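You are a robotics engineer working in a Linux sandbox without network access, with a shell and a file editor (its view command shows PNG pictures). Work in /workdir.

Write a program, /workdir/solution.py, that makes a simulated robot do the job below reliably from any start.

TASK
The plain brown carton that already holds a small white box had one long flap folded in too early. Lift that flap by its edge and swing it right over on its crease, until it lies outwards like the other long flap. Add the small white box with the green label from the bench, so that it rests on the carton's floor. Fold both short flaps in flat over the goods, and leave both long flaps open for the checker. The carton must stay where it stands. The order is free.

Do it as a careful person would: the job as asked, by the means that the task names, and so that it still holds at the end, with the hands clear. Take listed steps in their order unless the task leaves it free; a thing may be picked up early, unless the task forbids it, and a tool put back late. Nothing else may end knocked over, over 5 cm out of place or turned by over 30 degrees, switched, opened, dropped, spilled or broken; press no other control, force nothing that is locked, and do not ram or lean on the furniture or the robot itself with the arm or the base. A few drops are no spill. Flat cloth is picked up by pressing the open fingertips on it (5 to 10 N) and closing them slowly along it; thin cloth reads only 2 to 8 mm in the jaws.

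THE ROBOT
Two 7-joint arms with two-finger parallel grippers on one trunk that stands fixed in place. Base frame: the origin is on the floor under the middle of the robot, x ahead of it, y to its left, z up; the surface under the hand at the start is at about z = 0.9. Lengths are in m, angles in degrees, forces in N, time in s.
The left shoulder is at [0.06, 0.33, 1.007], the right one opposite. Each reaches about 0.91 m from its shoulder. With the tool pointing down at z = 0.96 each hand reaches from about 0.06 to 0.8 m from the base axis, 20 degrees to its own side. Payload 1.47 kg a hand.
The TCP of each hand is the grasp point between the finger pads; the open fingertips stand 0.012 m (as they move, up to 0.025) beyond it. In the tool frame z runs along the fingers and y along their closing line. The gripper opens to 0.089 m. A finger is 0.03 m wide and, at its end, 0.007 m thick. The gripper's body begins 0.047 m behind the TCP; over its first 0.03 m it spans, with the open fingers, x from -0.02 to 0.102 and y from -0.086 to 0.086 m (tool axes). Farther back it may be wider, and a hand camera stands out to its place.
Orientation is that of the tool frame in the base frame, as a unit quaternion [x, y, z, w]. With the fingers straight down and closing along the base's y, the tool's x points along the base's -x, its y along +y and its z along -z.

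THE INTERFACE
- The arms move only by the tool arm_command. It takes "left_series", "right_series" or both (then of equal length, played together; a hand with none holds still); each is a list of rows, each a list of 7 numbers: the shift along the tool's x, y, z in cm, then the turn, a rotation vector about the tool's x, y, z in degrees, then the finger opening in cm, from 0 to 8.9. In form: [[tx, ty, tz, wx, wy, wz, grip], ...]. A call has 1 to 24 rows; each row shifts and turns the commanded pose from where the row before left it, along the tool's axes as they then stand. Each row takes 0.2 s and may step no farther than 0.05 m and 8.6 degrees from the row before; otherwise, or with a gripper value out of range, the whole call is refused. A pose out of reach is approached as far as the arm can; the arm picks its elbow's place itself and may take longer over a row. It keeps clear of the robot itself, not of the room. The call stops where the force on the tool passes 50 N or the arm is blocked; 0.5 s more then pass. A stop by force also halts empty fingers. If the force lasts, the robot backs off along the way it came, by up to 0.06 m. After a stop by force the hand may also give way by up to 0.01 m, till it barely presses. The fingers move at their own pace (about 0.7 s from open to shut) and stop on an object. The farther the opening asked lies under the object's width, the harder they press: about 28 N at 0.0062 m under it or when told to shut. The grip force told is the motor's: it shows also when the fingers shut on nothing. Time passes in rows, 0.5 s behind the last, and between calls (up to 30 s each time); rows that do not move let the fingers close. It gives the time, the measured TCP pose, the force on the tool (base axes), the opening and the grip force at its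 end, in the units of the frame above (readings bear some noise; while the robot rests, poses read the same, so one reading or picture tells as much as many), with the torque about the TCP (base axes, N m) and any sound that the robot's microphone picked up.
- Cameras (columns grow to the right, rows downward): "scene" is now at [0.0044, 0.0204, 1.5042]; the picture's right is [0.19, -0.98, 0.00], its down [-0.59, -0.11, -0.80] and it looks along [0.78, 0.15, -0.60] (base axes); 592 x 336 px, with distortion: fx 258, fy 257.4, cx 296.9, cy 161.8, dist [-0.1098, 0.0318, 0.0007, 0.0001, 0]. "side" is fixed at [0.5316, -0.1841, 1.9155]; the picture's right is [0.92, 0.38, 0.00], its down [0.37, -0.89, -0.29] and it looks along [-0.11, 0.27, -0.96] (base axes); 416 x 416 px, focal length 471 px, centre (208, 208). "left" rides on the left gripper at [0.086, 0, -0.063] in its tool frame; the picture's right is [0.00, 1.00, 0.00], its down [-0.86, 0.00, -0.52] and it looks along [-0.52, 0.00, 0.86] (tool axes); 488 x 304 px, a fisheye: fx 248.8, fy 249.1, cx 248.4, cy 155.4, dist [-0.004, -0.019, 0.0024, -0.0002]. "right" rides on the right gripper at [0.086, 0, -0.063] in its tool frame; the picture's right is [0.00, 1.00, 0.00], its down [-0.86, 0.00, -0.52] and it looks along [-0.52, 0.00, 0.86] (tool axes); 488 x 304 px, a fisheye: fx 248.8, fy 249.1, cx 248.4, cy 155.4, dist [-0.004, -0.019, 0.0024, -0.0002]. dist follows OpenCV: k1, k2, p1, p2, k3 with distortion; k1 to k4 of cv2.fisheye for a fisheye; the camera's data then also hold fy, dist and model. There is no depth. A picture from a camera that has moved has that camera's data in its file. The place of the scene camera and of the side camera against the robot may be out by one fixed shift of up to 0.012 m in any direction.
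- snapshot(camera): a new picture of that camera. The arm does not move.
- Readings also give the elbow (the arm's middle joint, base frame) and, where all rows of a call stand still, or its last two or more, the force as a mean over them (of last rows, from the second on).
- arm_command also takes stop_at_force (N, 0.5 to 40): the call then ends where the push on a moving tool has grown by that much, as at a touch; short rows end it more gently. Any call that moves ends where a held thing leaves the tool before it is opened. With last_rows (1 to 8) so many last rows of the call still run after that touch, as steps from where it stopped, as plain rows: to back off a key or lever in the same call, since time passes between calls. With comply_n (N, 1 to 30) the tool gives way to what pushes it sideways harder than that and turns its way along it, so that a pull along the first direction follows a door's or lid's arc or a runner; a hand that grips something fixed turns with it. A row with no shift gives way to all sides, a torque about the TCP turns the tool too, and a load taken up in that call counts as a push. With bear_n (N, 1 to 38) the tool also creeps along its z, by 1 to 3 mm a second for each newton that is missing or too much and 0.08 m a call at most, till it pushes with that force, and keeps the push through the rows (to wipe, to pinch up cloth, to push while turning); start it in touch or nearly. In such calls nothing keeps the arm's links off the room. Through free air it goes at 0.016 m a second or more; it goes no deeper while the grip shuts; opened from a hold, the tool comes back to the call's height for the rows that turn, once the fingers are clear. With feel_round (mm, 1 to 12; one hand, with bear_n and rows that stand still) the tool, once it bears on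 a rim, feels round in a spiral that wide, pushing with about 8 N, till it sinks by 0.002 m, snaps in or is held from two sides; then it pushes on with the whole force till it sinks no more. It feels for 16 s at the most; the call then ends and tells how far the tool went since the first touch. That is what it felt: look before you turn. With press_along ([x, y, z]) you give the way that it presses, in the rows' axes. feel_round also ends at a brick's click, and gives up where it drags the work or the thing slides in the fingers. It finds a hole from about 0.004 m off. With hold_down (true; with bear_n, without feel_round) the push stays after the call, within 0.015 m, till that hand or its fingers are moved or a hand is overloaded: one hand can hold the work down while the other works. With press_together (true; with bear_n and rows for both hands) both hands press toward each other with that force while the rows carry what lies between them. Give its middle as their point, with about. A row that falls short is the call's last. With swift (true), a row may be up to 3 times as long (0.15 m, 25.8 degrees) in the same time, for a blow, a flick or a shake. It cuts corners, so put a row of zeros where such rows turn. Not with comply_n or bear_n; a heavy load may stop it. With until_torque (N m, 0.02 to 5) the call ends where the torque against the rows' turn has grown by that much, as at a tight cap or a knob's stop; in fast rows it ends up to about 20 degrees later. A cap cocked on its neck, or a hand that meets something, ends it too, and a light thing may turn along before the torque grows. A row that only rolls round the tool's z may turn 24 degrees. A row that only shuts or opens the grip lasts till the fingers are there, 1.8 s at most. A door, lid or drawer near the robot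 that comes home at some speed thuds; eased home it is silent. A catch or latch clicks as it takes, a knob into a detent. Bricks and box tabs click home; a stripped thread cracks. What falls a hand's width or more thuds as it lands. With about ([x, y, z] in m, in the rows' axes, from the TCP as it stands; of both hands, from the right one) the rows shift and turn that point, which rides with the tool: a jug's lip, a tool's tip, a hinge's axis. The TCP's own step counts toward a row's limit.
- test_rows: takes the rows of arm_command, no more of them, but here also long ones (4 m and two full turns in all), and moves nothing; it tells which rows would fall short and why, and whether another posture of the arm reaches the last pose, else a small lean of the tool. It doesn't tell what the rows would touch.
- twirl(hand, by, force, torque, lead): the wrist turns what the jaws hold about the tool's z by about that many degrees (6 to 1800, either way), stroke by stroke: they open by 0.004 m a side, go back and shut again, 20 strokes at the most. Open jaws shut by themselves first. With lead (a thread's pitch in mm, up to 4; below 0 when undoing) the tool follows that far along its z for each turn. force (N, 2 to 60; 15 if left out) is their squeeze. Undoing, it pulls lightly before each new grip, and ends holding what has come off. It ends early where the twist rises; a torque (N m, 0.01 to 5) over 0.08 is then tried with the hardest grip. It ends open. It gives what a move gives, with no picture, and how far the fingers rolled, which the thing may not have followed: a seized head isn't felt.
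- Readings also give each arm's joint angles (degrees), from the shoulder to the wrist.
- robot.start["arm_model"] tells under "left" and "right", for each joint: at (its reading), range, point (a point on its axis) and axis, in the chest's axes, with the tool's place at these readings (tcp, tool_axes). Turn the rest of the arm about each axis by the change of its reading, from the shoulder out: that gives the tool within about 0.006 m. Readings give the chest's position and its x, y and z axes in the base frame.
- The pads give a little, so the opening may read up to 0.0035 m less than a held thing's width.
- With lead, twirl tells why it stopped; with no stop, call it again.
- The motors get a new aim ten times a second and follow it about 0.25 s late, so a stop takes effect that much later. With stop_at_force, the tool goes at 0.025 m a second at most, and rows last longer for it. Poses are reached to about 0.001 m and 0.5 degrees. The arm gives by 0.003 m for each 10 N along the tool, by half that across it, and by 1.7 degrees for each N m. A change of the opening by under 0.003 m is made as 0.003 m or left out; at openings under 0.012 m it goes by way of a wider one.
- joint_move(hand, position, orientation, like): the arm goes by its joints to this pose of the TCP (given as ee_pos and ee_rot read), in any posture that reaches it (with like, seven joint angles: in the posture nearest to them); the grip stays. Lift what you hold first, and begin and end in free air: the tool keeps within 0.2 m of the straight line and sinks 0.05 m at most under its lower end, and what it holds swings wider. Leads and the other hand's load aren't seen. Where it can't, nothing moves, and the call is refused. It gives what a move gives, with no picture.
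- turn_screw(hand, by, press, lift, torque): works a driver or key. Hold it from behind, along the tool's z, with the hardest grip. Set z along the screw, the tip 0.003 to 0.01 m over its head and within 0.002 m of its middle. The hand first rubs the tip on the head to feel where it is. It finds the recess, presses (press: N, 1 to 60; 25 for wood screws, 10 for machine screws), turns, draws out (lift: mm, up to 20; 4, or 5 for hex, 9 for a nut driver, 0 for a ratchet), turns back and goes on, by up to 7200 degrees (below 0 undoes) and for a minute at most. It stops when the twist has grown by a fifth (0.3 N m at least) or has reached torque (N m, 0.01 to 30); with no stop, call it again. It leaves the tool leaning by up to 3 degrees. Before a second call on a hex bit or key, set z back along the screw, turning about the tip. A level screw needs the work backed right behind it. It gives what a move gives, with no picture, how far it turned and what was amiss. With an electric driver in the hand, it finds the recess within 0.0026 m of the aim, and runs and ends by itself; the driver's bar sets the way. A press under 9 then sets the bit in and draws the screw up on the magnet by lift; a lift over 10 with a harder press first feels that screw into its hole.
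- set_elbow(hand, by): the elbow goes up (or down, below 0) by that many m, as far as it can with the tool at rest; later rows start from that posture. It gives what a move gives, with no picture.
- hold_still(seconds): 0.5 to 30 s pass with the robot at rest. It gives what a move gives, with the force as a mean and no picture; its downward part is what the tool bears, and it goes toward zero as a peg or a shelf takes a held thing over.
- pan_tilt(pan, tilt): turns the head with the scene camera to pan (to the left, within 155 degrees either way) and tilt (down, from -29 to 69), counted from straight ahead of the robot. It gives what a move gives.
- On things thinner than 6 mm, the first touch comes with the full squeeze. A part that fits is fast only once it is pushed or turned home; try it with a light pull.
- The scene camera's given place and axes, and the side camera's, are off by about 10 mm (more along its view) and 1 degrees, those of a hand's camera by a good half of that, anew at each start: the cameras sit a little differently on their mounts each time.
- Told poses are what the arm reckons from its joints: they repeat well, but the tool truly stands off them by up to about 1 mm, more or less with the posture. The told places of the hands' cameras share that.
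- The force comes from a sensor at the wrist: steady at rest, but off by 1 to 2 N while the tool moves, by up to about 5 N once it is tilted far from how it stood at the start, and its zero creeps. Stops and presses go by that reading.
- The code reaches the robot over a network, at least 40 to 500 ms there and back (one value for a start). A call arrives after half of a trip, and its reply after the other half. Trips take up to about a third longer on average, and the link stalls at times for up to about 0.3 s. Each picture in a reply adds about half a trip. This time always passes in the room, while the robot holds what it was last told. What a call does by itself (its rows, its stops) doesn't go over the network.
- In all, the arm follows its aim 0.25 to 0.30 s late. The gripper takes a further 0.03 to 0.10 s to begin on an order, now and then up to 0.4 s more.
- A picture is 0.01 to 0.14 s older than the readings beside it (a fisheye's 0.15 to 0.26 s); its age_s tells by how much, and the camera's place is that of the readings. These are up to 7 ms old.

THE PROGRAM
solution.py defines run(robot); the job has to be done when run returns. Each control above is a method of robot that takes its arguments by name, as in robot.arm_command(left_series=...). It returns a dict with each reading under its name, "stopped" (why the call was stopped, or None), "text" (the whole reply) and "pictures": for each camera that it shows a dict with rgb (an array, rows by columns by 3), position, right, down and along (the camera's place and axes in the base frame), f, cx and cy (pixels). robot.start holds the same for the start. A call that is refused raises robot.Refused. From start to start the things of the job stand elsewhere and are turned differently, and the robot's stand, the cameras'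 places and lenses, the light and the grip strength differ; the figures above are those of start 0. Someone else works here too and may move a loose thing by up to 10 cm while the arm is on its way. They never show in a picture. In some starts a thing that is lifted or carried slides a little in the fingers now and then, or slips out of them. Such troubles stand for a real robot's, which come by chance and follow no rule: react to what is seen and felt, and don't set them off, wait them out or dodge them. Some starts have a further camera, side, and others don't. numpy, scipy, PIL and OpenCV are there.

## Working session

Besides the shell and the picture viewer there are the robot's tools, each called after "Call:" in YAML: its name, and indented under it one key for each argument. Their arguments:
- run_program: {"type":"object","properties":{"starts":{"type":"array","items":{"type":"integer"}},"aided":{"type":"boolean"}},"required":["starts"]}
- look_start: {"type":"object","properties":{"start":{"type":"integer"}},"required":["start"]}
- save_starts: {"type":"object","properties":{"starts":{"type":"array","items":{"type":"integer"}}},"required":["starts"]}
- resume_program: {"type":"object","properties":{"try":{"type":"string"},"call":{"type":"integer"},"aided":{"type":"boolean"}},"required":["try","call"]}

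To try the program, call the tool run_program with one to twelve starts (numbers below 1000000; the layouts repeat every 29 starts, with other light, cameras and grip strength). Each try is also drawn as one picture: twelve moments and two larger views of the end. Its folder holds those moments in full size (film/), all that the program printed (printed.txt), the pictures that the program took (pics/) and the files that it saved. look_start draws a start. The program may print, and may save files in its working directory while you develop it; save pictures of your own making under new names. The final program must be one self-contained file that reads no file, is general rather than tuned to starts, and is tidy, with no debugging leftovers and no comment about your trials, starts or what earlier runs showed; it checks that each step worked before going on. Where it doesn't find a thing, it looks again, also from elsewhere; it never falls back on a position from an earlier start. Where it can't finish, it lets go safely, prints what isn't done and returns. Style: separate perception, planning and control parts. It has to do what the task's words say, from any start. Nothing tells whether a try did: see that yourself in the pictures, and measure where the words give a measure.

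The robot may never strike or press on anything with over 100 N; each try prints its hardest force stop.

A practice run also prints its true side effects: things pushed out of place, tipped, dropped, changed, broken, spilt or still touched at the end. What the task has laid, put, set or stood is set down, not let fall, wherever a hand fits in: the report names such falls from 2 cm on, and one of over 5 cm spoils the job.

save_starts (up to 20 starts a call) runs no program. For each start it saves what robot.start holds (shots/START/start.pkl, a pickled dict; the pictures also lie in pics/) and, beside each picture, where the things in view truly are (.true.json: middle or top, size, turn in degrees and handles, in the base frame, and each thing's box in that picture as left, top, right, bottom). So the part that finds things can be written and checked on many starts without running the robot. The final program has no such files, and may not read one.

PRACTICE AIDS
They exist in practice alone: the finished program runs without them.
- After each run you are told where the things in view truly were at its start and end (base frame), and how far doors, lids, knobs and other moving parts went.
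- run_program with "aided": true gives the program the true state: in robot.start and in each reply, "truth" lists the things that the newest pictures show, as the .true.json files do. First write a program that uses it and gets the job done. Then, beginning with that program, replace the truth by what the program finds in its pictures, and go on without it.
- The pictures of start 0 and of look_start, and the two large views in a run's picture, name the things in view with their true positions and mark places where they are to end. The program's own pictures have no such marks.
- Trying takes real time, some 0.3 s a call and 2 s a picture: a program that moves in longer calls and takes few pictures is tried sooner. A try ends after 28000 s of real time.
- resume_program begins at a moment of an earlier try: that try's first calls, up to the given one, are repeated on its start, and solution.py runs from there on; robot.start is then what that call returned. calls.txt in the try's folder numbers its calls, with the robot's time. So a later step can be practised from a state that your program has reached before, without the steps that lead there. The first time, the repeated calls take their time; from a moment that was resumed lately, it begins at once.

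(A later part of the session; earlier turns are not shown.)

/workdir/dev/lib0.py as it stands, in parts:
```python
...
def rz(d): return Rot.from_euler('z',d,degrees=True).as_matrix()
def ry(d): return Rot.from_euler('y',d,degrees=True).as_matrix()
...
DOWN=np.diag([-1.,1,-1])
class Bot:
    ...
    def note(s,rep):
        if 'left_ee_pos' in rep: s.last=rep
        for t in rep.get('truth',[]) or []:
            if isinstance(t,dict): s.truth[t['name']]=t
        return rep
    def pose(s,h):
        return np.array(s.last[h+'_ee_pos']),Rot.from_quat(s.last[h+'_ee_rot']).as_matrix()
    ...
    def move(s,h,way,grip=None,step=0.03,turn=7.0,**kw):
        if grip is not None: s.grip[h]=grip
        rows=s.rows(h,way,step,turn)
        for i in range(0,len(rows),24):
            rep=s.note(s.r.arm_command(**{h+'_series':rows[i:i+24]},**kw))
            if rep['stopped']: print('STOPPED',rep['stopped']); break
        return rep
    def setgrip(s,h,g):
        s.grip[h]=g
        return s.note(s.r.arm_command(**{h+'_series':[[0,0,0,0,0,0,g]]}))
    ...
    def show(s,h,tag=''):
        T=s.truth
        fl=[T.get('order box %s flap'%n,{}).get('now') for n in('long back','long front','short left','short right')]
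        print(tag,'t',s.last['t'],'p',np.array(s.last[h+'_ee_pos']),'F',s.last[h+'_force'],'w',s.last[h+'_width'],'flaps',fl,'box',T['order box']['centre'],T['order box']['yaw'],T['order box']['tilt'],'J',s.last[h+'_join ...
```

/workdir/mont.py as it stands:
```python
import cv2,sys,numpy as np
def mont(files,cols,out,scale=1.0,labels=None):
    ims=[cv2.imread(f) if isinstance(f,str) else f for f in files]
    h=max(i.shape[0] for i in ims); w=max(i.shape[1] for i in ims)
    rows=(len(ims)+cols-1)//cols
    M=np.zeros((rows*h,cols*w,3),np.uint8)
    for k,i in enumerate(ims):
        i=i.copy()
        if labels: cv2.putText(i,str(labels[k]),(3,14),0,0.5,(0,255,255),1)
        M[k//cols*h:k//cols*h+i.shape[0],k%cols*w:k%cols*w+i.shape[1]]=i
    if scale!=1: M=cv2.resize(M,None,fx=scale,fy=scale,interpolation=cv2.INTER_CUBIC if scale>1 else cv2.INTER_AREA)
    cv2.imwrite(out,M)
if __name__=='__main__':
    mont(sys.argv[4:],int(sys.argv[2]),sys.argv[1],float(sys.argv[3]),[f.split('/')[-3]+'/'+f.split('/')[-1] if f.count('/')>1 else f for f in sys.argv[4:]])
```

View /workdir/v/a.png

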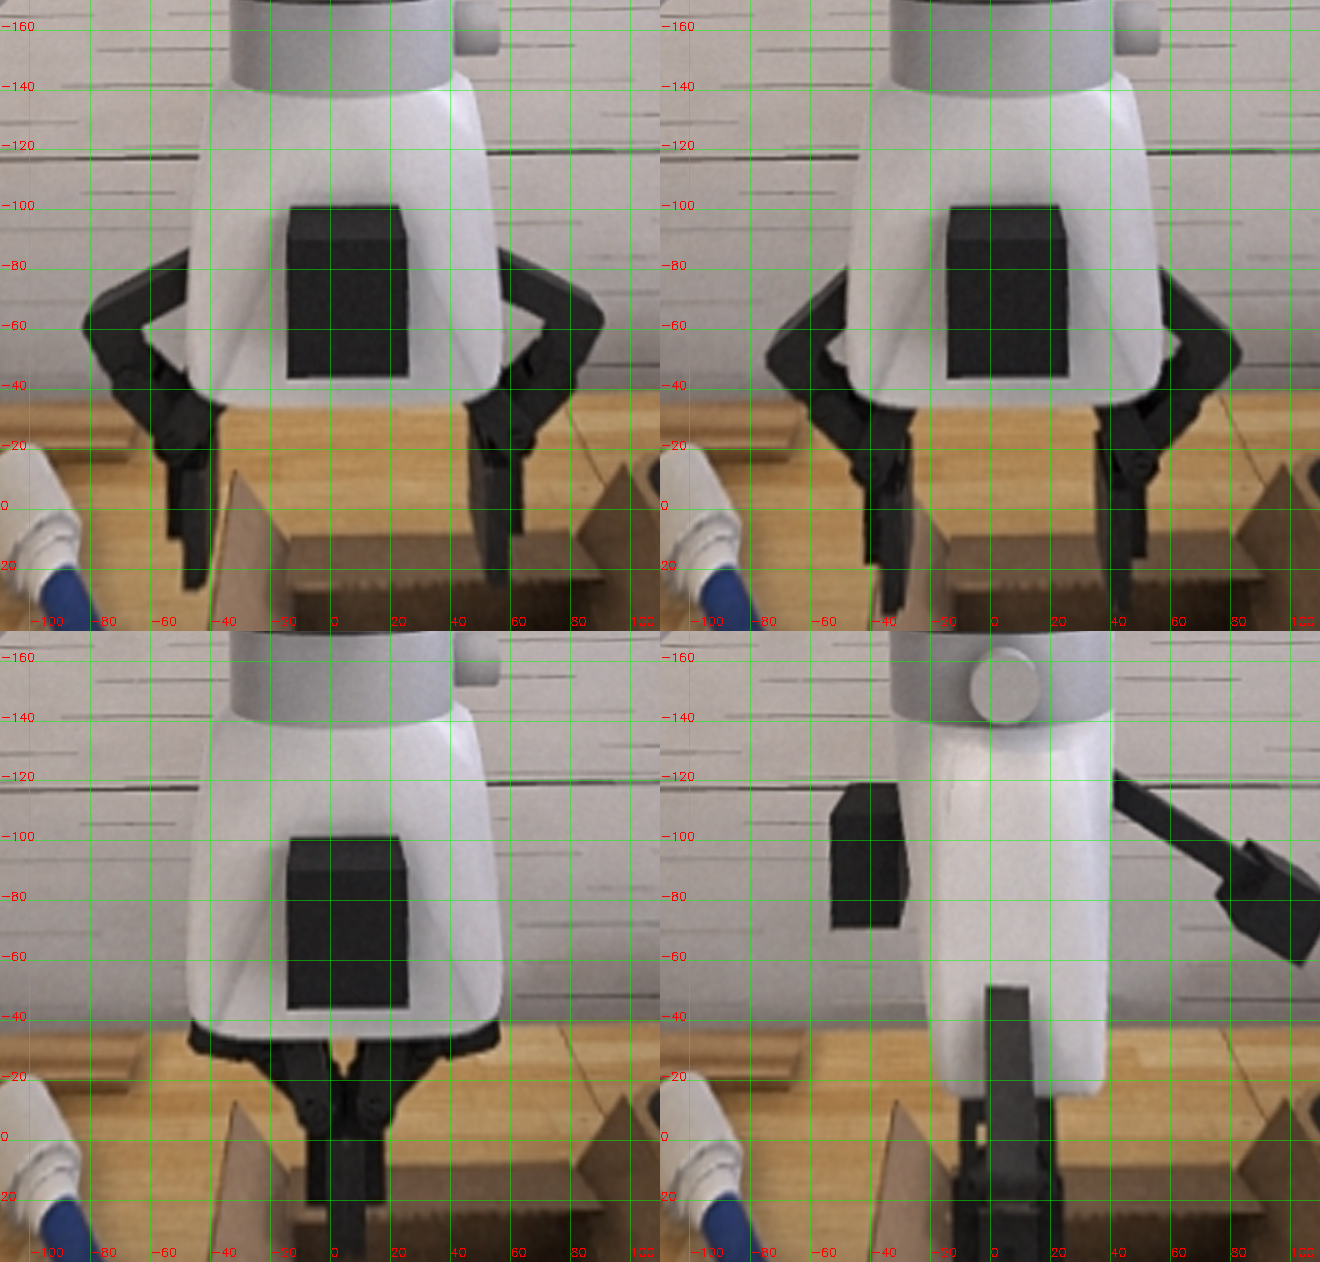

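```bash
cd /workdir; cat > dev/e3.py <<'E'
def tool(yaw,lean=0):
    # lean>0: fingers lean towards the camera's side (camera looks more steeply)
    return rz(yaw)@DOWN@ry(lean)
def run(robot):
    b=Bot(robot); log=[]
    def snap(tag,*cams):
        for c in cams:
            s=b.snap(c); log.append(dict(tag=tag,cam=c,pic=s['pictures'][c],rep={k:v for k,v in b.last.items() if k not in('pictures',)},truth=dict(b.truth),seen=[t['name'] for t in s['truth']]))
    def cc(tag):
        t=b.truth['box of cable clips']; p,R=b.pose('left')
        print(tag,'t',b.last['t'],'clips',t['centre'],t['yaw'],t['tilt'],'rel',R.T@(np.array(t['centre'])-p),'w',b.last['left_width'],'F',b.last['left_force'],b.last['left_grip_force'],[l for l in b.last['text'].split('\n') if 'sound' in l or 'heard' in l])
    try:
        job(robot,b,snap,cc)
    finally:
        pickle.dump(log,open('log.pkl','wb'))
def touch(pt,n,Q):
    return (pt-Q[:,2]*0.025+np.clip(4*(n@Q[:,0]),-1,1)*0.015*Q[:,0]+np.clip(4*(n@Q[:,1]),-1,1)*0.007*Q[:,1],Q)
def job(robot,b,snap,cc):
    cc('start')
    b.move('left',[([0.40,0.30,1.27],tool(0,20))],grip=8.9,step=0.04)
    b.move('right',[([0.45,-0.22,1.27],tool(0,20))],grip=8.9,step=0.04)
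    b.note(robot.pan_tilt(pan=5,tilt=48))
    snap('survey','scene','left','right'); cc('survey'); b.show('left'); b.show('right')
    c=np.array(b.truth['order box']['centre']); c[2]=0
    h='right'
    b.move(h,[(c+[-0.08,-0.05,1.25],tool(-90)),(c+[-0.08,0,1.22],tool(-179.9,30))],grip=0)
    snap('flip','right'); b.show(h,'flip')
    H=c+[0.083,0,1.008]
    def arc(H,u,th,r,off):
        t=np.radians(th); d=np.array(u)*np.cos(t)+[0,0,np.sin(t)]; n=-np.array(u)*np.sin(t)+[0,0,np.cos(t)]
        return H+r*d+off*n,n*np.sign(off)
    u=[-1,0,0]; Q=tool(180,45)
    e0=touch(*arc(H,u,21.6,0.062,-0.012),Q)
    b.move(h,[(e0[0]-Q[:,2]*0.06,Q)]); b.move(h,[e0],step=0.01)
    b.move(h,[touch(*arc(H,u,t,0.062,-0.002),tool(180,np.interp(t,[20,90,181],[45,45,20]))) for t in np.linspace(21,181,24)])
    b.show(h,'swung')
    p,R=b.pose(h); b.move(h,[(p+[-0.02,0,0.08],R),(c+[-0.08,0,1.22],tool(180,30))])
    snap('opened','right','scene'); b.show(h,'opened')
    b.move(h,[(c+[-0.08,-0.25,1.25],tool(180,30))])
    h='left'
    for attempt in range(3):
        snap('seek','left'); cc('seek')
        for k in range(3):
            t=b.truth['box of cable clips']; q=np.array(t['centre']); yaw=t['yaw']%180; top=t['foot_top_z'][1]
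            p,R=b.pose(h)
            b.move(h,[((p+[q[0],q[1],1.2])/2,tool(yaw/2)),([q[0],q[1],top+0.14],tool(yaw))] if k==0 else [([q[0],q[1],top+0.14],tool(yaw))],grip=8.2)
            snap('hover','left'); cc('hover')
            if np.linalg.norm(np.array(b.truth['box of cable clips']['centre'])-q)<0.003: break
        b.move(h,[([q[0],q[1],top+0.05],tool(yaw))])
        rep=b.move(h,[([q[0],q[1],top+0.002],tool(yaw))],step=0.01,stop_at_force=6)
        snap('down','left'); cc('down')
        if rep['stopped'] or np.linalg.norm(np.array(b.truth['box of cable clips']['centre'])-q)>0.005:
            b.move(h,[([q[0],q[1],1.2],tool(yaw))]); continue
        b.setgrip(h,5.0); cc('grip')
        rep=b.move(h,[([q[0],q[1],top+0.03],tool(yaw))],step=0.01); snap('lifted','left'); cc('lifted')
        goal=c+[0,0.053,0]
        ok=not rep['stopped']
        for w in ([([q[0],q[1],1.14],tool(yaw))],[(goal+[0,0,1.14],tool(90))],[(goal+[0,0,1.075],tool(90))]):
            if not ok: break
            rep=b.move(h,w,step=0.02); cc('carry'); ok=not rep['stopped']
        snap('over','left','scene'); cc('over')
        if not ok or b.last['left_width']<0.055:
            print(rep['text'][:300]); p,R=b.pose(h); b.move(h,[([p[0],p[1],1.2],R),([0.40,0.30,1.27],tool(0,20))],grip=8.9); continue
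        b.move(h,[(goal+[0,0,0.985],tool(90))],step=0.01,stop_at_force=5); cc('in')
        b.move(h,[(goal+[0,0,0.953],tool(90))],step=0.002,stop_at_force=4); cc('set'); b.show(h,'set')
        b.setgrip(h,7.5); cc('open')
        b.move(h,[(goal+[0,0,1.0],tool(90))],step=0.01); b.move(h,[(goal+[0,0,1.13],tool(90))]); snap('placed','left'); cc('placed'); b.show(h,'placed')
        break
    for h,s,yaw in(('left',1,0),('right',-1,180)):
        H=c+[0,s*0.118,1.003]; u=[0,-s,0]; Q=tool(yaw)
        st=H+[0,s*0.08,0.05+0.025]
        b.move(h,[(st+[0,0,0.09],Q)],grip=0)
        b.move(h,[(st,Q)]+[touch(*arc(H,u,t,0.055,0.002),Q) for t in np.linspace(90,8,12)],step=0.012)
        b.show(h,'near')
        b.move(h,[touch(*arc(H,u,0,0.055,0.002),Q)[0:1].__add__((Q,)),(touch(*arc(H,u,0,0.055,0.002),Q)[0]-[0,0,0.004],Q)],step=0.0015,stop_at_force=4); b.show(h,'pressed')
        p,R=b.pose(h); b.move(h,[(p+[0,0,0.1],R),([0.40,0.30,1.27],tool(0,20)) if s>0 else (c+[-0.08,0,1.22],tool(180,30))]); b.show(h,'up')
    snap('end','left','right','scene'); b.show('right','end'); cc('end')
E
cat dev/lib0.py dev/e3.py > solution.py
```

```text
(no output)
```

Call:
run_program:
  starts: [0]
  aided: true

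```text
start 0: the program ran to its end; ended at 98 s after 50 calls; force stops 0; side effects: none; picture: runs/005_start0/film.png
truly, at the start (base frame, m): order box long back flap middle [0.576, -0.08, 1.023], turned to 21.6 degrees (shut 0.0, open 190.0); box of cable clips middle [0.317, 0.426, 0.925], turned 129.0 degrees; order box inside top [0.53, -0.08, 0.904], turned -90.0 degrees; order box short left flap middle [0.53, 0.061, 1.036], turned to 125.0 degrees (shut 0.0, open 190.0); order box short right flap middle [0.53, -0.221, 1.036], turned to 125.0 degrees (shut 0.0, open 190.0); order box long front flap middle [0.407, -0.08, 1.007], turned to 180.5 degrees (shut 0.0, open 190.0); box of wood screws middle [0.53, -0.14, 0.934], turned -90.0 degrees; order box middle [0.53, -0.08, 0.953], turned -90.0 degrees; tape gun middle [0.638, -0.386, 0.933], turned -112.0 degrees
truly, at the end (base frame, m): order box long back flap middle [0.653, -0.08, 1.008], turned to 180.1 degrees (shut 0.0, open 190.0); box of cable clips middle [0.531, -0.028, 0.929], turned 90.0 degrees; order box inside top [0.53, -0.08, 0.904], turned -90.0 degrees; order box short left flap middle [0.53, -0.002, 1.003], turned to -0.0 degrees (shut 0.0, open 190.0); order box short right flap middle [0.53, -0.158, 1.003], turned to -0.0 degrees (shut 0.0, open 190.0); order box long front flap middle [0.407, -0.08, 1.007], turned to 180.9 degrees (shut 0.0, open 190.0); order box middle [0.53, -0.08, 0.953], turned -90.0 degrees; box of wood screws middle [0.53, -0.14, 0.934], turned -90.0 degrees; staple gun lever middle [0.548, 0.456, 1.032], turned to -0.0 degrees (shut 0.0, open 22.0); staple gun magazine slider middle [0.529, 0.334, 0.916], slid to 0.0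 (shut 0.0, open 0.09); staple gun middle [0.545, 0.436, 0.961], turned -99.0 degrees; stretch film dispenser middle [0.669, 0.263, 0.936], turned -52.0 degrees
truly, parts that move: order box long back flap turns from 0 (shut) to 190 (open) degrees: 21.6 at the start, 21.6 to 180.1 on the way, 180.1 at the end; order box short left flap turns from 0 (shut) to 190 (open) degrees: 125 at the start, -0 to 125.1 on the way, -0 at the end; order box short right flap turns from 0 (shut) to 190 (open) degrees: 125 at the start, -0 to 125.1 on the way, -0 at the end; order box long front flap turns from 0 (shut) to 190 (open) degrees: 180.5 at the start, 180.5 to 180.9 on the way, 180.9 at the end; staple gun lever turns from 0 (shut) to 22 (open) degrees: -0 at the start, -0 to -0 on the way, -0 at the end; staple gun magazine slider slides from 0 (shut) to 90 (open) mm: 0 at the start, 0 to 0 on the way, 0 at the end; tape gun tape roll turns from 0 (shut) to 360 (open) degrees: 0.1 at the start, 0.1 to 0.1 on the way, 0.1 at the end; tape gun pressure roller turns from 0 (shut) to 360 (open) degrees: -0 at the start, -0 to -0 on the way, -0 at the end
8, 0.958] 90.0 0 rel [ 0.0004 -0.0005  0.0275] w 0.0639 F [0.1, 0.6, -1.4] 27.7 []
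STOPPED stopped in row 17 (left hand): the force on the tool changed by as much as was asked; the commanded pose now lies on the row's line, as far along as the tool got
set t 61.3 clips [0.531, -0.028, 0.929] 91.0 1 rel [ 0.0003 -0.0004  0.0276] w 0.0639 F [-0.1, 0.7, -0.1] 28.0 []
set t 61.3 p [ 0.5307 -0.0278  0.9566] F [-0.1, 0.7, -0.1] w 0.0639 flaps [179.8, 180.6, 125.0, 125.0] box [0.53, -0.08, 0.953] -90.0 0 J [6.7, 29.7, 40.0, 85.7, -19.5, 72.0, -40.6]
open t 62.4 clips [0.531, -0.028, 0.929] 90.0 0 rel [ 0.0003 -0.0004  0.0276] w 0.0753 F [0.0, 0.4, -0.4] 0.1 []
placed t 65.9 clips [0.531, -0.028, 0.929] 90.0 0 rel [ 0.002  -0.002   0.2005] w 0.0753 F [0.4, 0.2, -0.5] 0.1 []
placed t 65.9 p [ 0.529  -0.026   1.1295] F [0.4, 0.2, -0.5] w 0.0753 flaps [179.8, 180.6, 125.1, 125.1] box [0.53, -0.08, 0.953] -90.0 0 J [17.7, 33.7, 38.5, 48.4, -20.7, 103.1, -43.5]
near t 75.7 p [ 0.5297 -0.0119  1.0371] F [0.0, -0.1, 0.0] w 0.0 flaps [179.9, 180.7, 8.8, 125.1] box [0.53, -0.08, 0.953] -90.0 0 J [-1.2, 29.4, 52.4, 77.2, -23.0, 84.4, -130.3]
pressed t 78.2 p [ 0.5304 -0.017   1.0283] F [-0.4, 0.6, 3.0] w 0.0 flaps [179.9, 180.7, -0.0, 125.1] box [0.53, -0.08, 0.953] -90.0 0 J [-0.5, 30.2, 52.0, 77.5, -23.5, 83.3, -129.7]
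up t 82.3 p [0.4006 0.2995 1.2694] F [0.0, -0.4, -0.7] w 0.0 flaps [179.9, 180.7, -0.0, 125.1] box [0.53, -0.08, 0.953] -90.0 0 J [-34.3, 12.2, 51.2, 51.1, -5.8, 140.1, -166.0]
near t 91.9 p [ 0.5312 -0.1471  1.0378] F [-0.2, -0.1, 0.1] w 0.0 flaps [180.0, 180.8, -0.0, 8.9] box [0.53, -0.08, 0.953] -90.0 0 J [80.4, 11.1, -64.8, 98.9, 10.3, 76.7, 13.9]
STOPPED stopped in row 9 (right hand): the force on the tool changed by as much as was asked; the commanded pose now lies on the row's line, as far along as the tool got
pressed t 94.6 p [ 0.53   -0.1428  1.029 ] F [-0.2, -0.5, 0.0] w 0.0 flaps [180.0, 180.8, -0.0, -0.0] box [0.53, -0.08, 0.953] -90.0 0 J [80.4, 11.2, -64.2, 100.2, 10.4, 75.2, 13.8]
up t 97.2 p [ 0.4492 -0.0792  1.22  ] F [-0.1, -0.3, 0.1] w 0.0 flaps [180.1, 180.9, -0.0, -0.0] box [0.53, -0.08, 0.953] -90.0 0 J [89.3, -23.2, -34.1, 102.0, -37.7, 80.1, 56.4]
end t 97.2 p [ 0.4492 -0.0792  1.22  ] F [-0.1, -0.3, 0.1] w 0.0 flaps [180.1, 180.9, -0.0, -0.0] box [0.53, -0.08, 0.953] -90.0 0 J [89.3, -23.2, -34.1, 102.0, -37.7, 80.1, 56.4]
end t 97.2 clips [0.531, -0.028, 0.929] 90.0 0 rel [-0.2384 -0.3287  0.2733] w 0.0 F [0.2, 0.7, -0.3] 18.5 []
```

```bash
cd /workdir; cat runs/005_start0/printed.txt | cut -c1-210
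```

```text
start t 0.0 clips [0.317, 0.426, 0.925] 129.0 0 rel [-0.027   0.2914  0.3449] w 0.0887 F [0.0, 0.0, 0.0] 0.1 []
survey t 5.1 clips [0.317, 0.426, 0.925] 129.0 0 rel [-0.04    0.1255  0.3529] w 0.0887 F [0.2, -0.2, -0.5] 0.0 []
 t 5.1 p [0.3998 0.2998 1.2701] F [0.2, -0.2, -0.5] w 0.0887 flaps [21.6, 180.5, 125.0, 125.0] box [0.53, -0.08, 0.953] -90.0 0 J [4.5, 8.8, -0.9, 51.0, 2.0, 140.1, -175.0]
 t 5.1 p [ 0.4367 -0.2188  1.2649] F [-0.1, -0.8, 0.1] w 0.0887 flaps [21.6, 180.5, 125.0, 125.0] box [0.53, -0.08, 0.953] -90.0 0 J [28.8, 28.9, -47.7, 24.9, 31.1, 148.7, -173.4]
flip t 12.7 p [ 0.4508 -0.0805  1.2195] F [0.7, -1.0, -0.2] w 0.0 flaps [21.6, 180.5, 125.0, 125.0] box [0.53, -0.08, 0.953] -90.0 0 J [72.5, -20.0, -23.1, 102.8, -31.0, 76.3, 51.5]
swung t 22.5 p [ 0.6803 -0.0787  1.0381] F [0.1, -0.5, 0.4] w 0.0 flaps [179.8, 180.6, 125.0, 125.0] box [0.53, -0.08, 0.953] -90.0 0 J [47.4, 27.1, -30.6, 79.3, 7.1, 58.2, 19.0]
opened t 25.4 p [ 0.4496 -0.0813  1.219 ] F [-0.2, -0.2, -0.5] w 0.0 flaps [179.8, 180.6, 125.0, 125.0] box [0.53, -0.08, 0.953] -90.0 0 J [66.9, -19.7, -19.0, 103.4, -29.2, 75.2, 50.3]
seek t 28.3 clips [0.317, 0.426, 0.925] 129.0 0 rel [-0.0399  0.1252  0.3529] w 0.0887 F [-0.2, 0.3, -0.1] 0.0 []
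hover t 33.1 clips [0.317, 0.426, 0.925] 129.0 0 rel [-0.0001 -0.0017  0.1649] w 0.0822 F [0.2, 0.1, -0.1] 0.1 []
down t 37.2 clips [0.317, 0.426, 0.925] 129.0 0 rel [0.0005 0.0001 0.0266] w 0.0822 F [-0.2, 0.3, 0.0] 0.1 []
grip t 38.7 clips [0.318, 0.426, 0.925] 129.0 0 rel [ 0.0011 -0.0006  0.0271] w 0.0639 F [0.0, 0.2, 0.9] 27.8 []
lifted t 40.0 clips [0.318, 0.426, 0.953] 129.0 1 rel [ 0.0003 -0.0005  0.0263] w 0.0639 F [0.2, 0.2, -1.9] 27.9 []
carry t 42.7 clips [0.317, 0.426, 1.114] 130.0 1 rel [ 0.0004 -0.0003  0.0271] w 0.0639 F [0.2, 0.0, -1.0] 27.9 []
carry t 50.8 clips [0.528, -0.029, 1.11] 90.0 0 rel [ 0.0005 -0.      0.0275] w 0.0639 F [0.0, 0.1, -1.5] 28.3 []
carry t 52.2 clips [0.531, -0.027, 1.048] 91.0 0 rel [ 0.0007 -0.0008  0.0272] w 0.0639 F [0.0, 0.2, -1.2] 27.8 []
over t 52.2 clips [0.531, -0.027, 1.048] 91.0 0 rel [ 0.0007 -0.0008  0.0272] w 0.0639 F [0.0, 0.2, -1.2] 27.8 []
in t 57.0 clips [0.531, -0.028, 0.958] 90.0 0 rel [ 0.0004 -0.0005  0.0275] w 0.0639 F [0.1, 0.6, -1.4] 27.7 []
STOPPED stopped in row 17 (left hand): the force on the tool changed by as much as was asked; the commanded pose now lies on the row's line, as far along as the tool got
set t 61.3 clips [0.531, -0.028, 0.929] 91.0 1 rel [ 0.0003 -0.0004  0.0276] w 0.0639 F [-0.1, 0.7, -0.1] 28.0 []
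set t 61.3 p [ 0.5307 -0.0278  0.9566] F [-0.1, 0.7, -0.1] w 0.0639 flaps [179.8, 180.6, 125.0, 125.0] box [0.53, -0.08, 0.953] -90.0 0 J [6.7, 29.7, 40.0, 85.7, -19.5, 72.0, -40.6]
open t 62.4 clips [0.531, -0.028, 0.929] 90.0 0 rel [ 0.0003 -0.0004  0.0276] w 0.0753 F [0.0, 0.4, -0.4] 0.1 []
placed t 65.9 clips [0.531, -0.028, 0.929] 90.0 0 rel [ 0.002  -0.002   0.2005] w 0.0753 F [0.4, 0.2, -0.5] 0.1 []
placed t 65.9 p [ 0.529  -0.026   1.1295] F [0.4, 0.2, -0.5] w 0.0753 flaps [179.8, 180.6, 125.1, 125.1] box [0.53, -0.08, 0.953] -90.0 0 J [17.7, 33.7, 38.5, 48.4, -20.7, 103.1, -43.5]
near t 75.7 p [ 0.5297 -0.0119  1.0371] F [0.0, -0.1, 0.0] w 0.0 flaps [179.9, 180.7, 8.8, 125.1] box [0.53, -0.08, 0.953] -90.0 0 J [-1.2, 29.4, 52.4, 77.2, -23.0, 84.4, -130.3]
pressed t 78.2 p [ 0.5304 -0.017   1.0283] F [-0.4, 0.6, 3.0] w 0.0 flaps [179.9, 180.7, -0.0, 125.1] box [0.53, -0.08, 0.953] -90.0 0 J [-0.5, 30.2, 52.0, 77.5, -23.5, 83.3, -129.7]
up t 82.3 p [0.4006 0.2995 1.2694] F [0.0, -0.4, -0.7] w 0.0 flaps [179.9, 180.7, -0.0, 125.1] box [0.53, -0.08, 0.953] -90.0 0 J [-34.3, 12.2, 51.2, 51.1, -5.8, 140.1, -166.0]
near t 91.9 p [ 0.5312 -0.1471  1.0378] F [-0.2, -0.1, 0.1] w 0.0 flaps [180.0, 180.8, -0.0, 8.9] box [0.53, -0.08, 0.953] -90.0 0 J [80.4, 11.1, -64.8, 98.9, 10.3, 76.7, 13.9]
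STOPPED stopped in row 9 (right hand): the force on the tool changed by as much as was asked; the commanded pose now lies on the row's line, as far along as the tool got
pressed t 94.6 p [ 0.53   -0.1428  1.029 ] F [-0.2, -0.5, 0.0] w 0.0 flaps [180.0, 180.8, -0.0, -0.0] box [0.53, -0.08, 0.953] -90.0 0 J [80.4, 11.2, -64.2, 100.2, 10.4, 75.2, 13.8]
up t 97.2 p [ 0.4492 -0.0792  1.22  ] F [-0.1, -0.3, 0.1] w 0.0 flaps [180.1, 180.9, -0.0, -0.0] box [0.53, -0.08, 0.953] -90.0 0 J [89.3, -23.2, -34.1, 102.0, -37.7, 80.1, 56.4]
end t 97.2 p [ 0.4492 -0.0792  1.22  ] F [-0.1, -0.3, 0.1] w 0.0 flaps [180.1, 180.9, -0.0, -0.0] box [0.53, -0.08, 0.953] -90.0 0 J [89.3, -23.2, -34.1, 102.0, -37.7, 80.1, 56.4]
end t 97.2 clips [0.531, -0.028, 0.929] 90.0 0 rel [-0.2384 -0.3287  0.2733] w 0.0 F [0.2, 0.7, -0.3] 18.5 []
```

```bash
cd /workdir; cat > dev/showlog.py <<'E'
import sys,pickle; sys.path+=['dev','.']
from mont import mont
L=pickle.load(open(sys.argv[1],'rb'))
if len(sys.argv)>3: L=[l for l in L if l['tag'] in sys.argv[3].split(',')]
mont([l['pic']['rgb'][...,::-1] for l in L],3,'v/a.png',float(sys.argv[2]),[l['tag']+' '+l['cam'] for l in L])
E
python3 dev/showlog.py runs/005_start0/log.pkl 0.9 survey,flip,opened,hover,down,over,placed,end
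```

```text
(no output)
```

View /workdir/v/a.png

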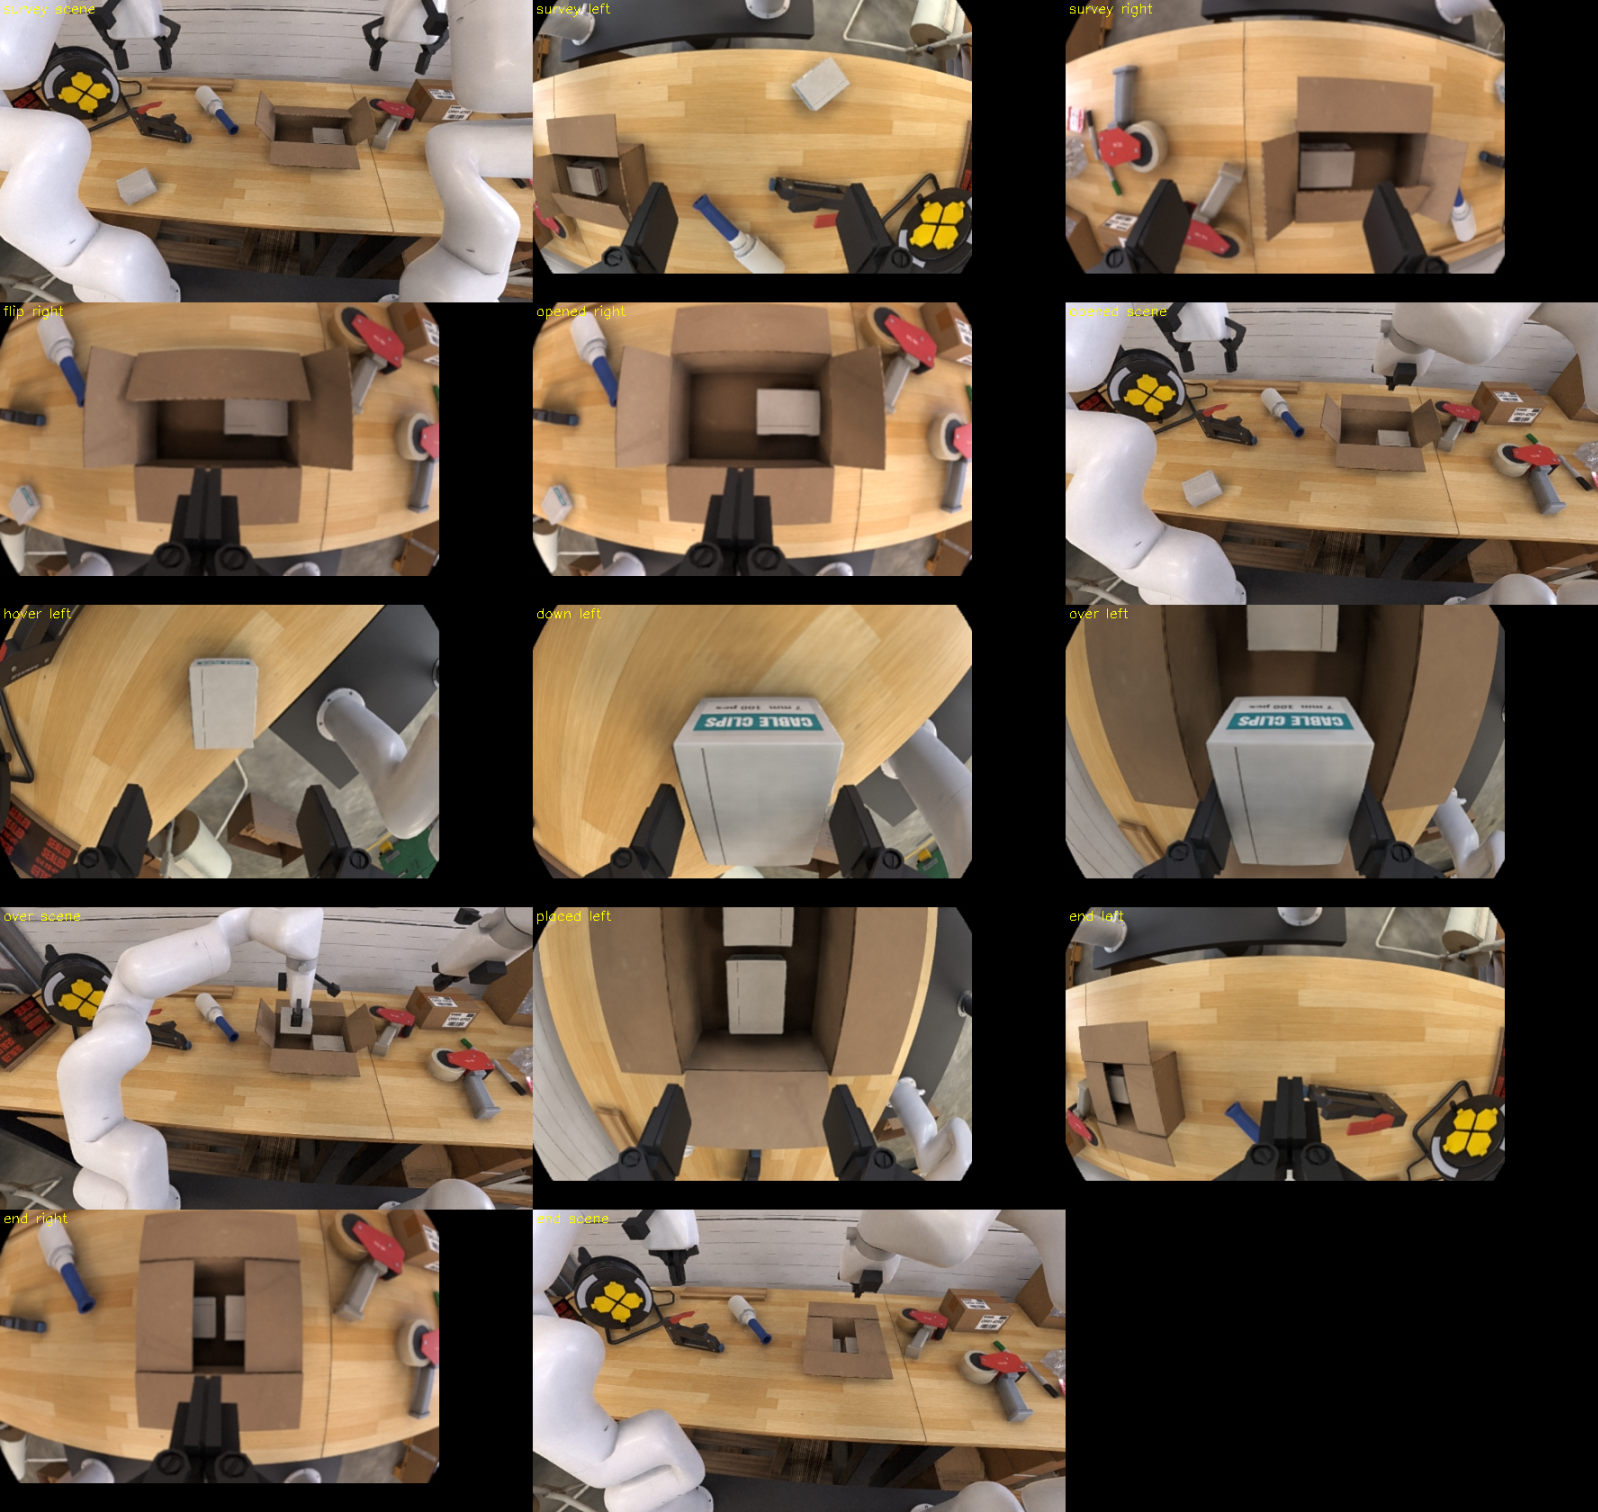

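```bash
cd /workdir; python3 - <<'E'
s=open('dev/e3.py').read()
s=s.replace("def run(robot):\n","def run(robot):\n    import sys; sys.stdout=open('out.txt','w')\n    def print(*a): sys.stdout.write(' '.join(map(str,a))+'\\n'); sys.stdout.flush()\n")
s=s.replace("pickle.dump(log,open('log.pkl','wb'))","pickle.dump(log,open('log.pkl','wb')); sys.stdout.flush()")
s=s.replace("""    b.move('left',[([0.40,0.30,1.27],tool(0,20))],grip=8.9,step=0.04)
    b.move('right',[([0.45,-0.22,1.27],tool(0,20))],grip=8.9,step=0.04)
    b.note(robot.pan_tilt(pan=5,tilt=48))""","""    b.move('left',[([0.38,0.27,1.27],tool(15,15))],grip=0,step=0.04)
    b.move('right',[([0.38,-0.27,1.27],tool(-15,15))],grip=0,step=0.04)
    b.note(robot.pan_tilt(pan=8,tilt=45))""")
s=s.replace("    h='right'\n","    h='right'\n    b.move(h,[(c+[-0.11,0,1.24],tool(-10,18))]); snap('viewA','right'); b.show(h,'viewA')\n")
s=s.replace("(c+[-0.08,0,1.22],tool(-179.9,30))","(c+[-0.06,0,1.24],tool(-179.9,30))").replace("(c+[-0.08,0,1.22],tool(180,30))","(c+[-0.06,0,1.24],tool(180,30))")
s=s.replace("""    b.move(h,[(c+[-0.08,-0.25,1.25],tool(180,30))])
    h='left'
""","""    b.move(h,[([0.42,-0.42,1.27],tool(-150,15))]); b.show(h,'parked')
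    h='left'
    b.move(h,[(c+[0,0.05,1.24],tool(90,15))]); snap('calib','left'); b.show(h,'calib'); cc('calib')
    b.move(h,[([0.38,0.27,1.27],tool(15,15))])
""")
s=s.replace("snap('seek','left')","snap('seek','left','scene')").replace("[0.40,0.30,1.27],tool(0,20)","[0.38,0.27,1.27],tool(15,15)")
s=s.replace("rep=b.move(h,w,step=0.02); cc('carry')","rep=b.move(h,w,step=0.025); cc('carry')")
open('dev/e4.py','w').write(s)
E
cat dev/lib0.py dev/e4.py > solution.py
```

```text
(no output)
```

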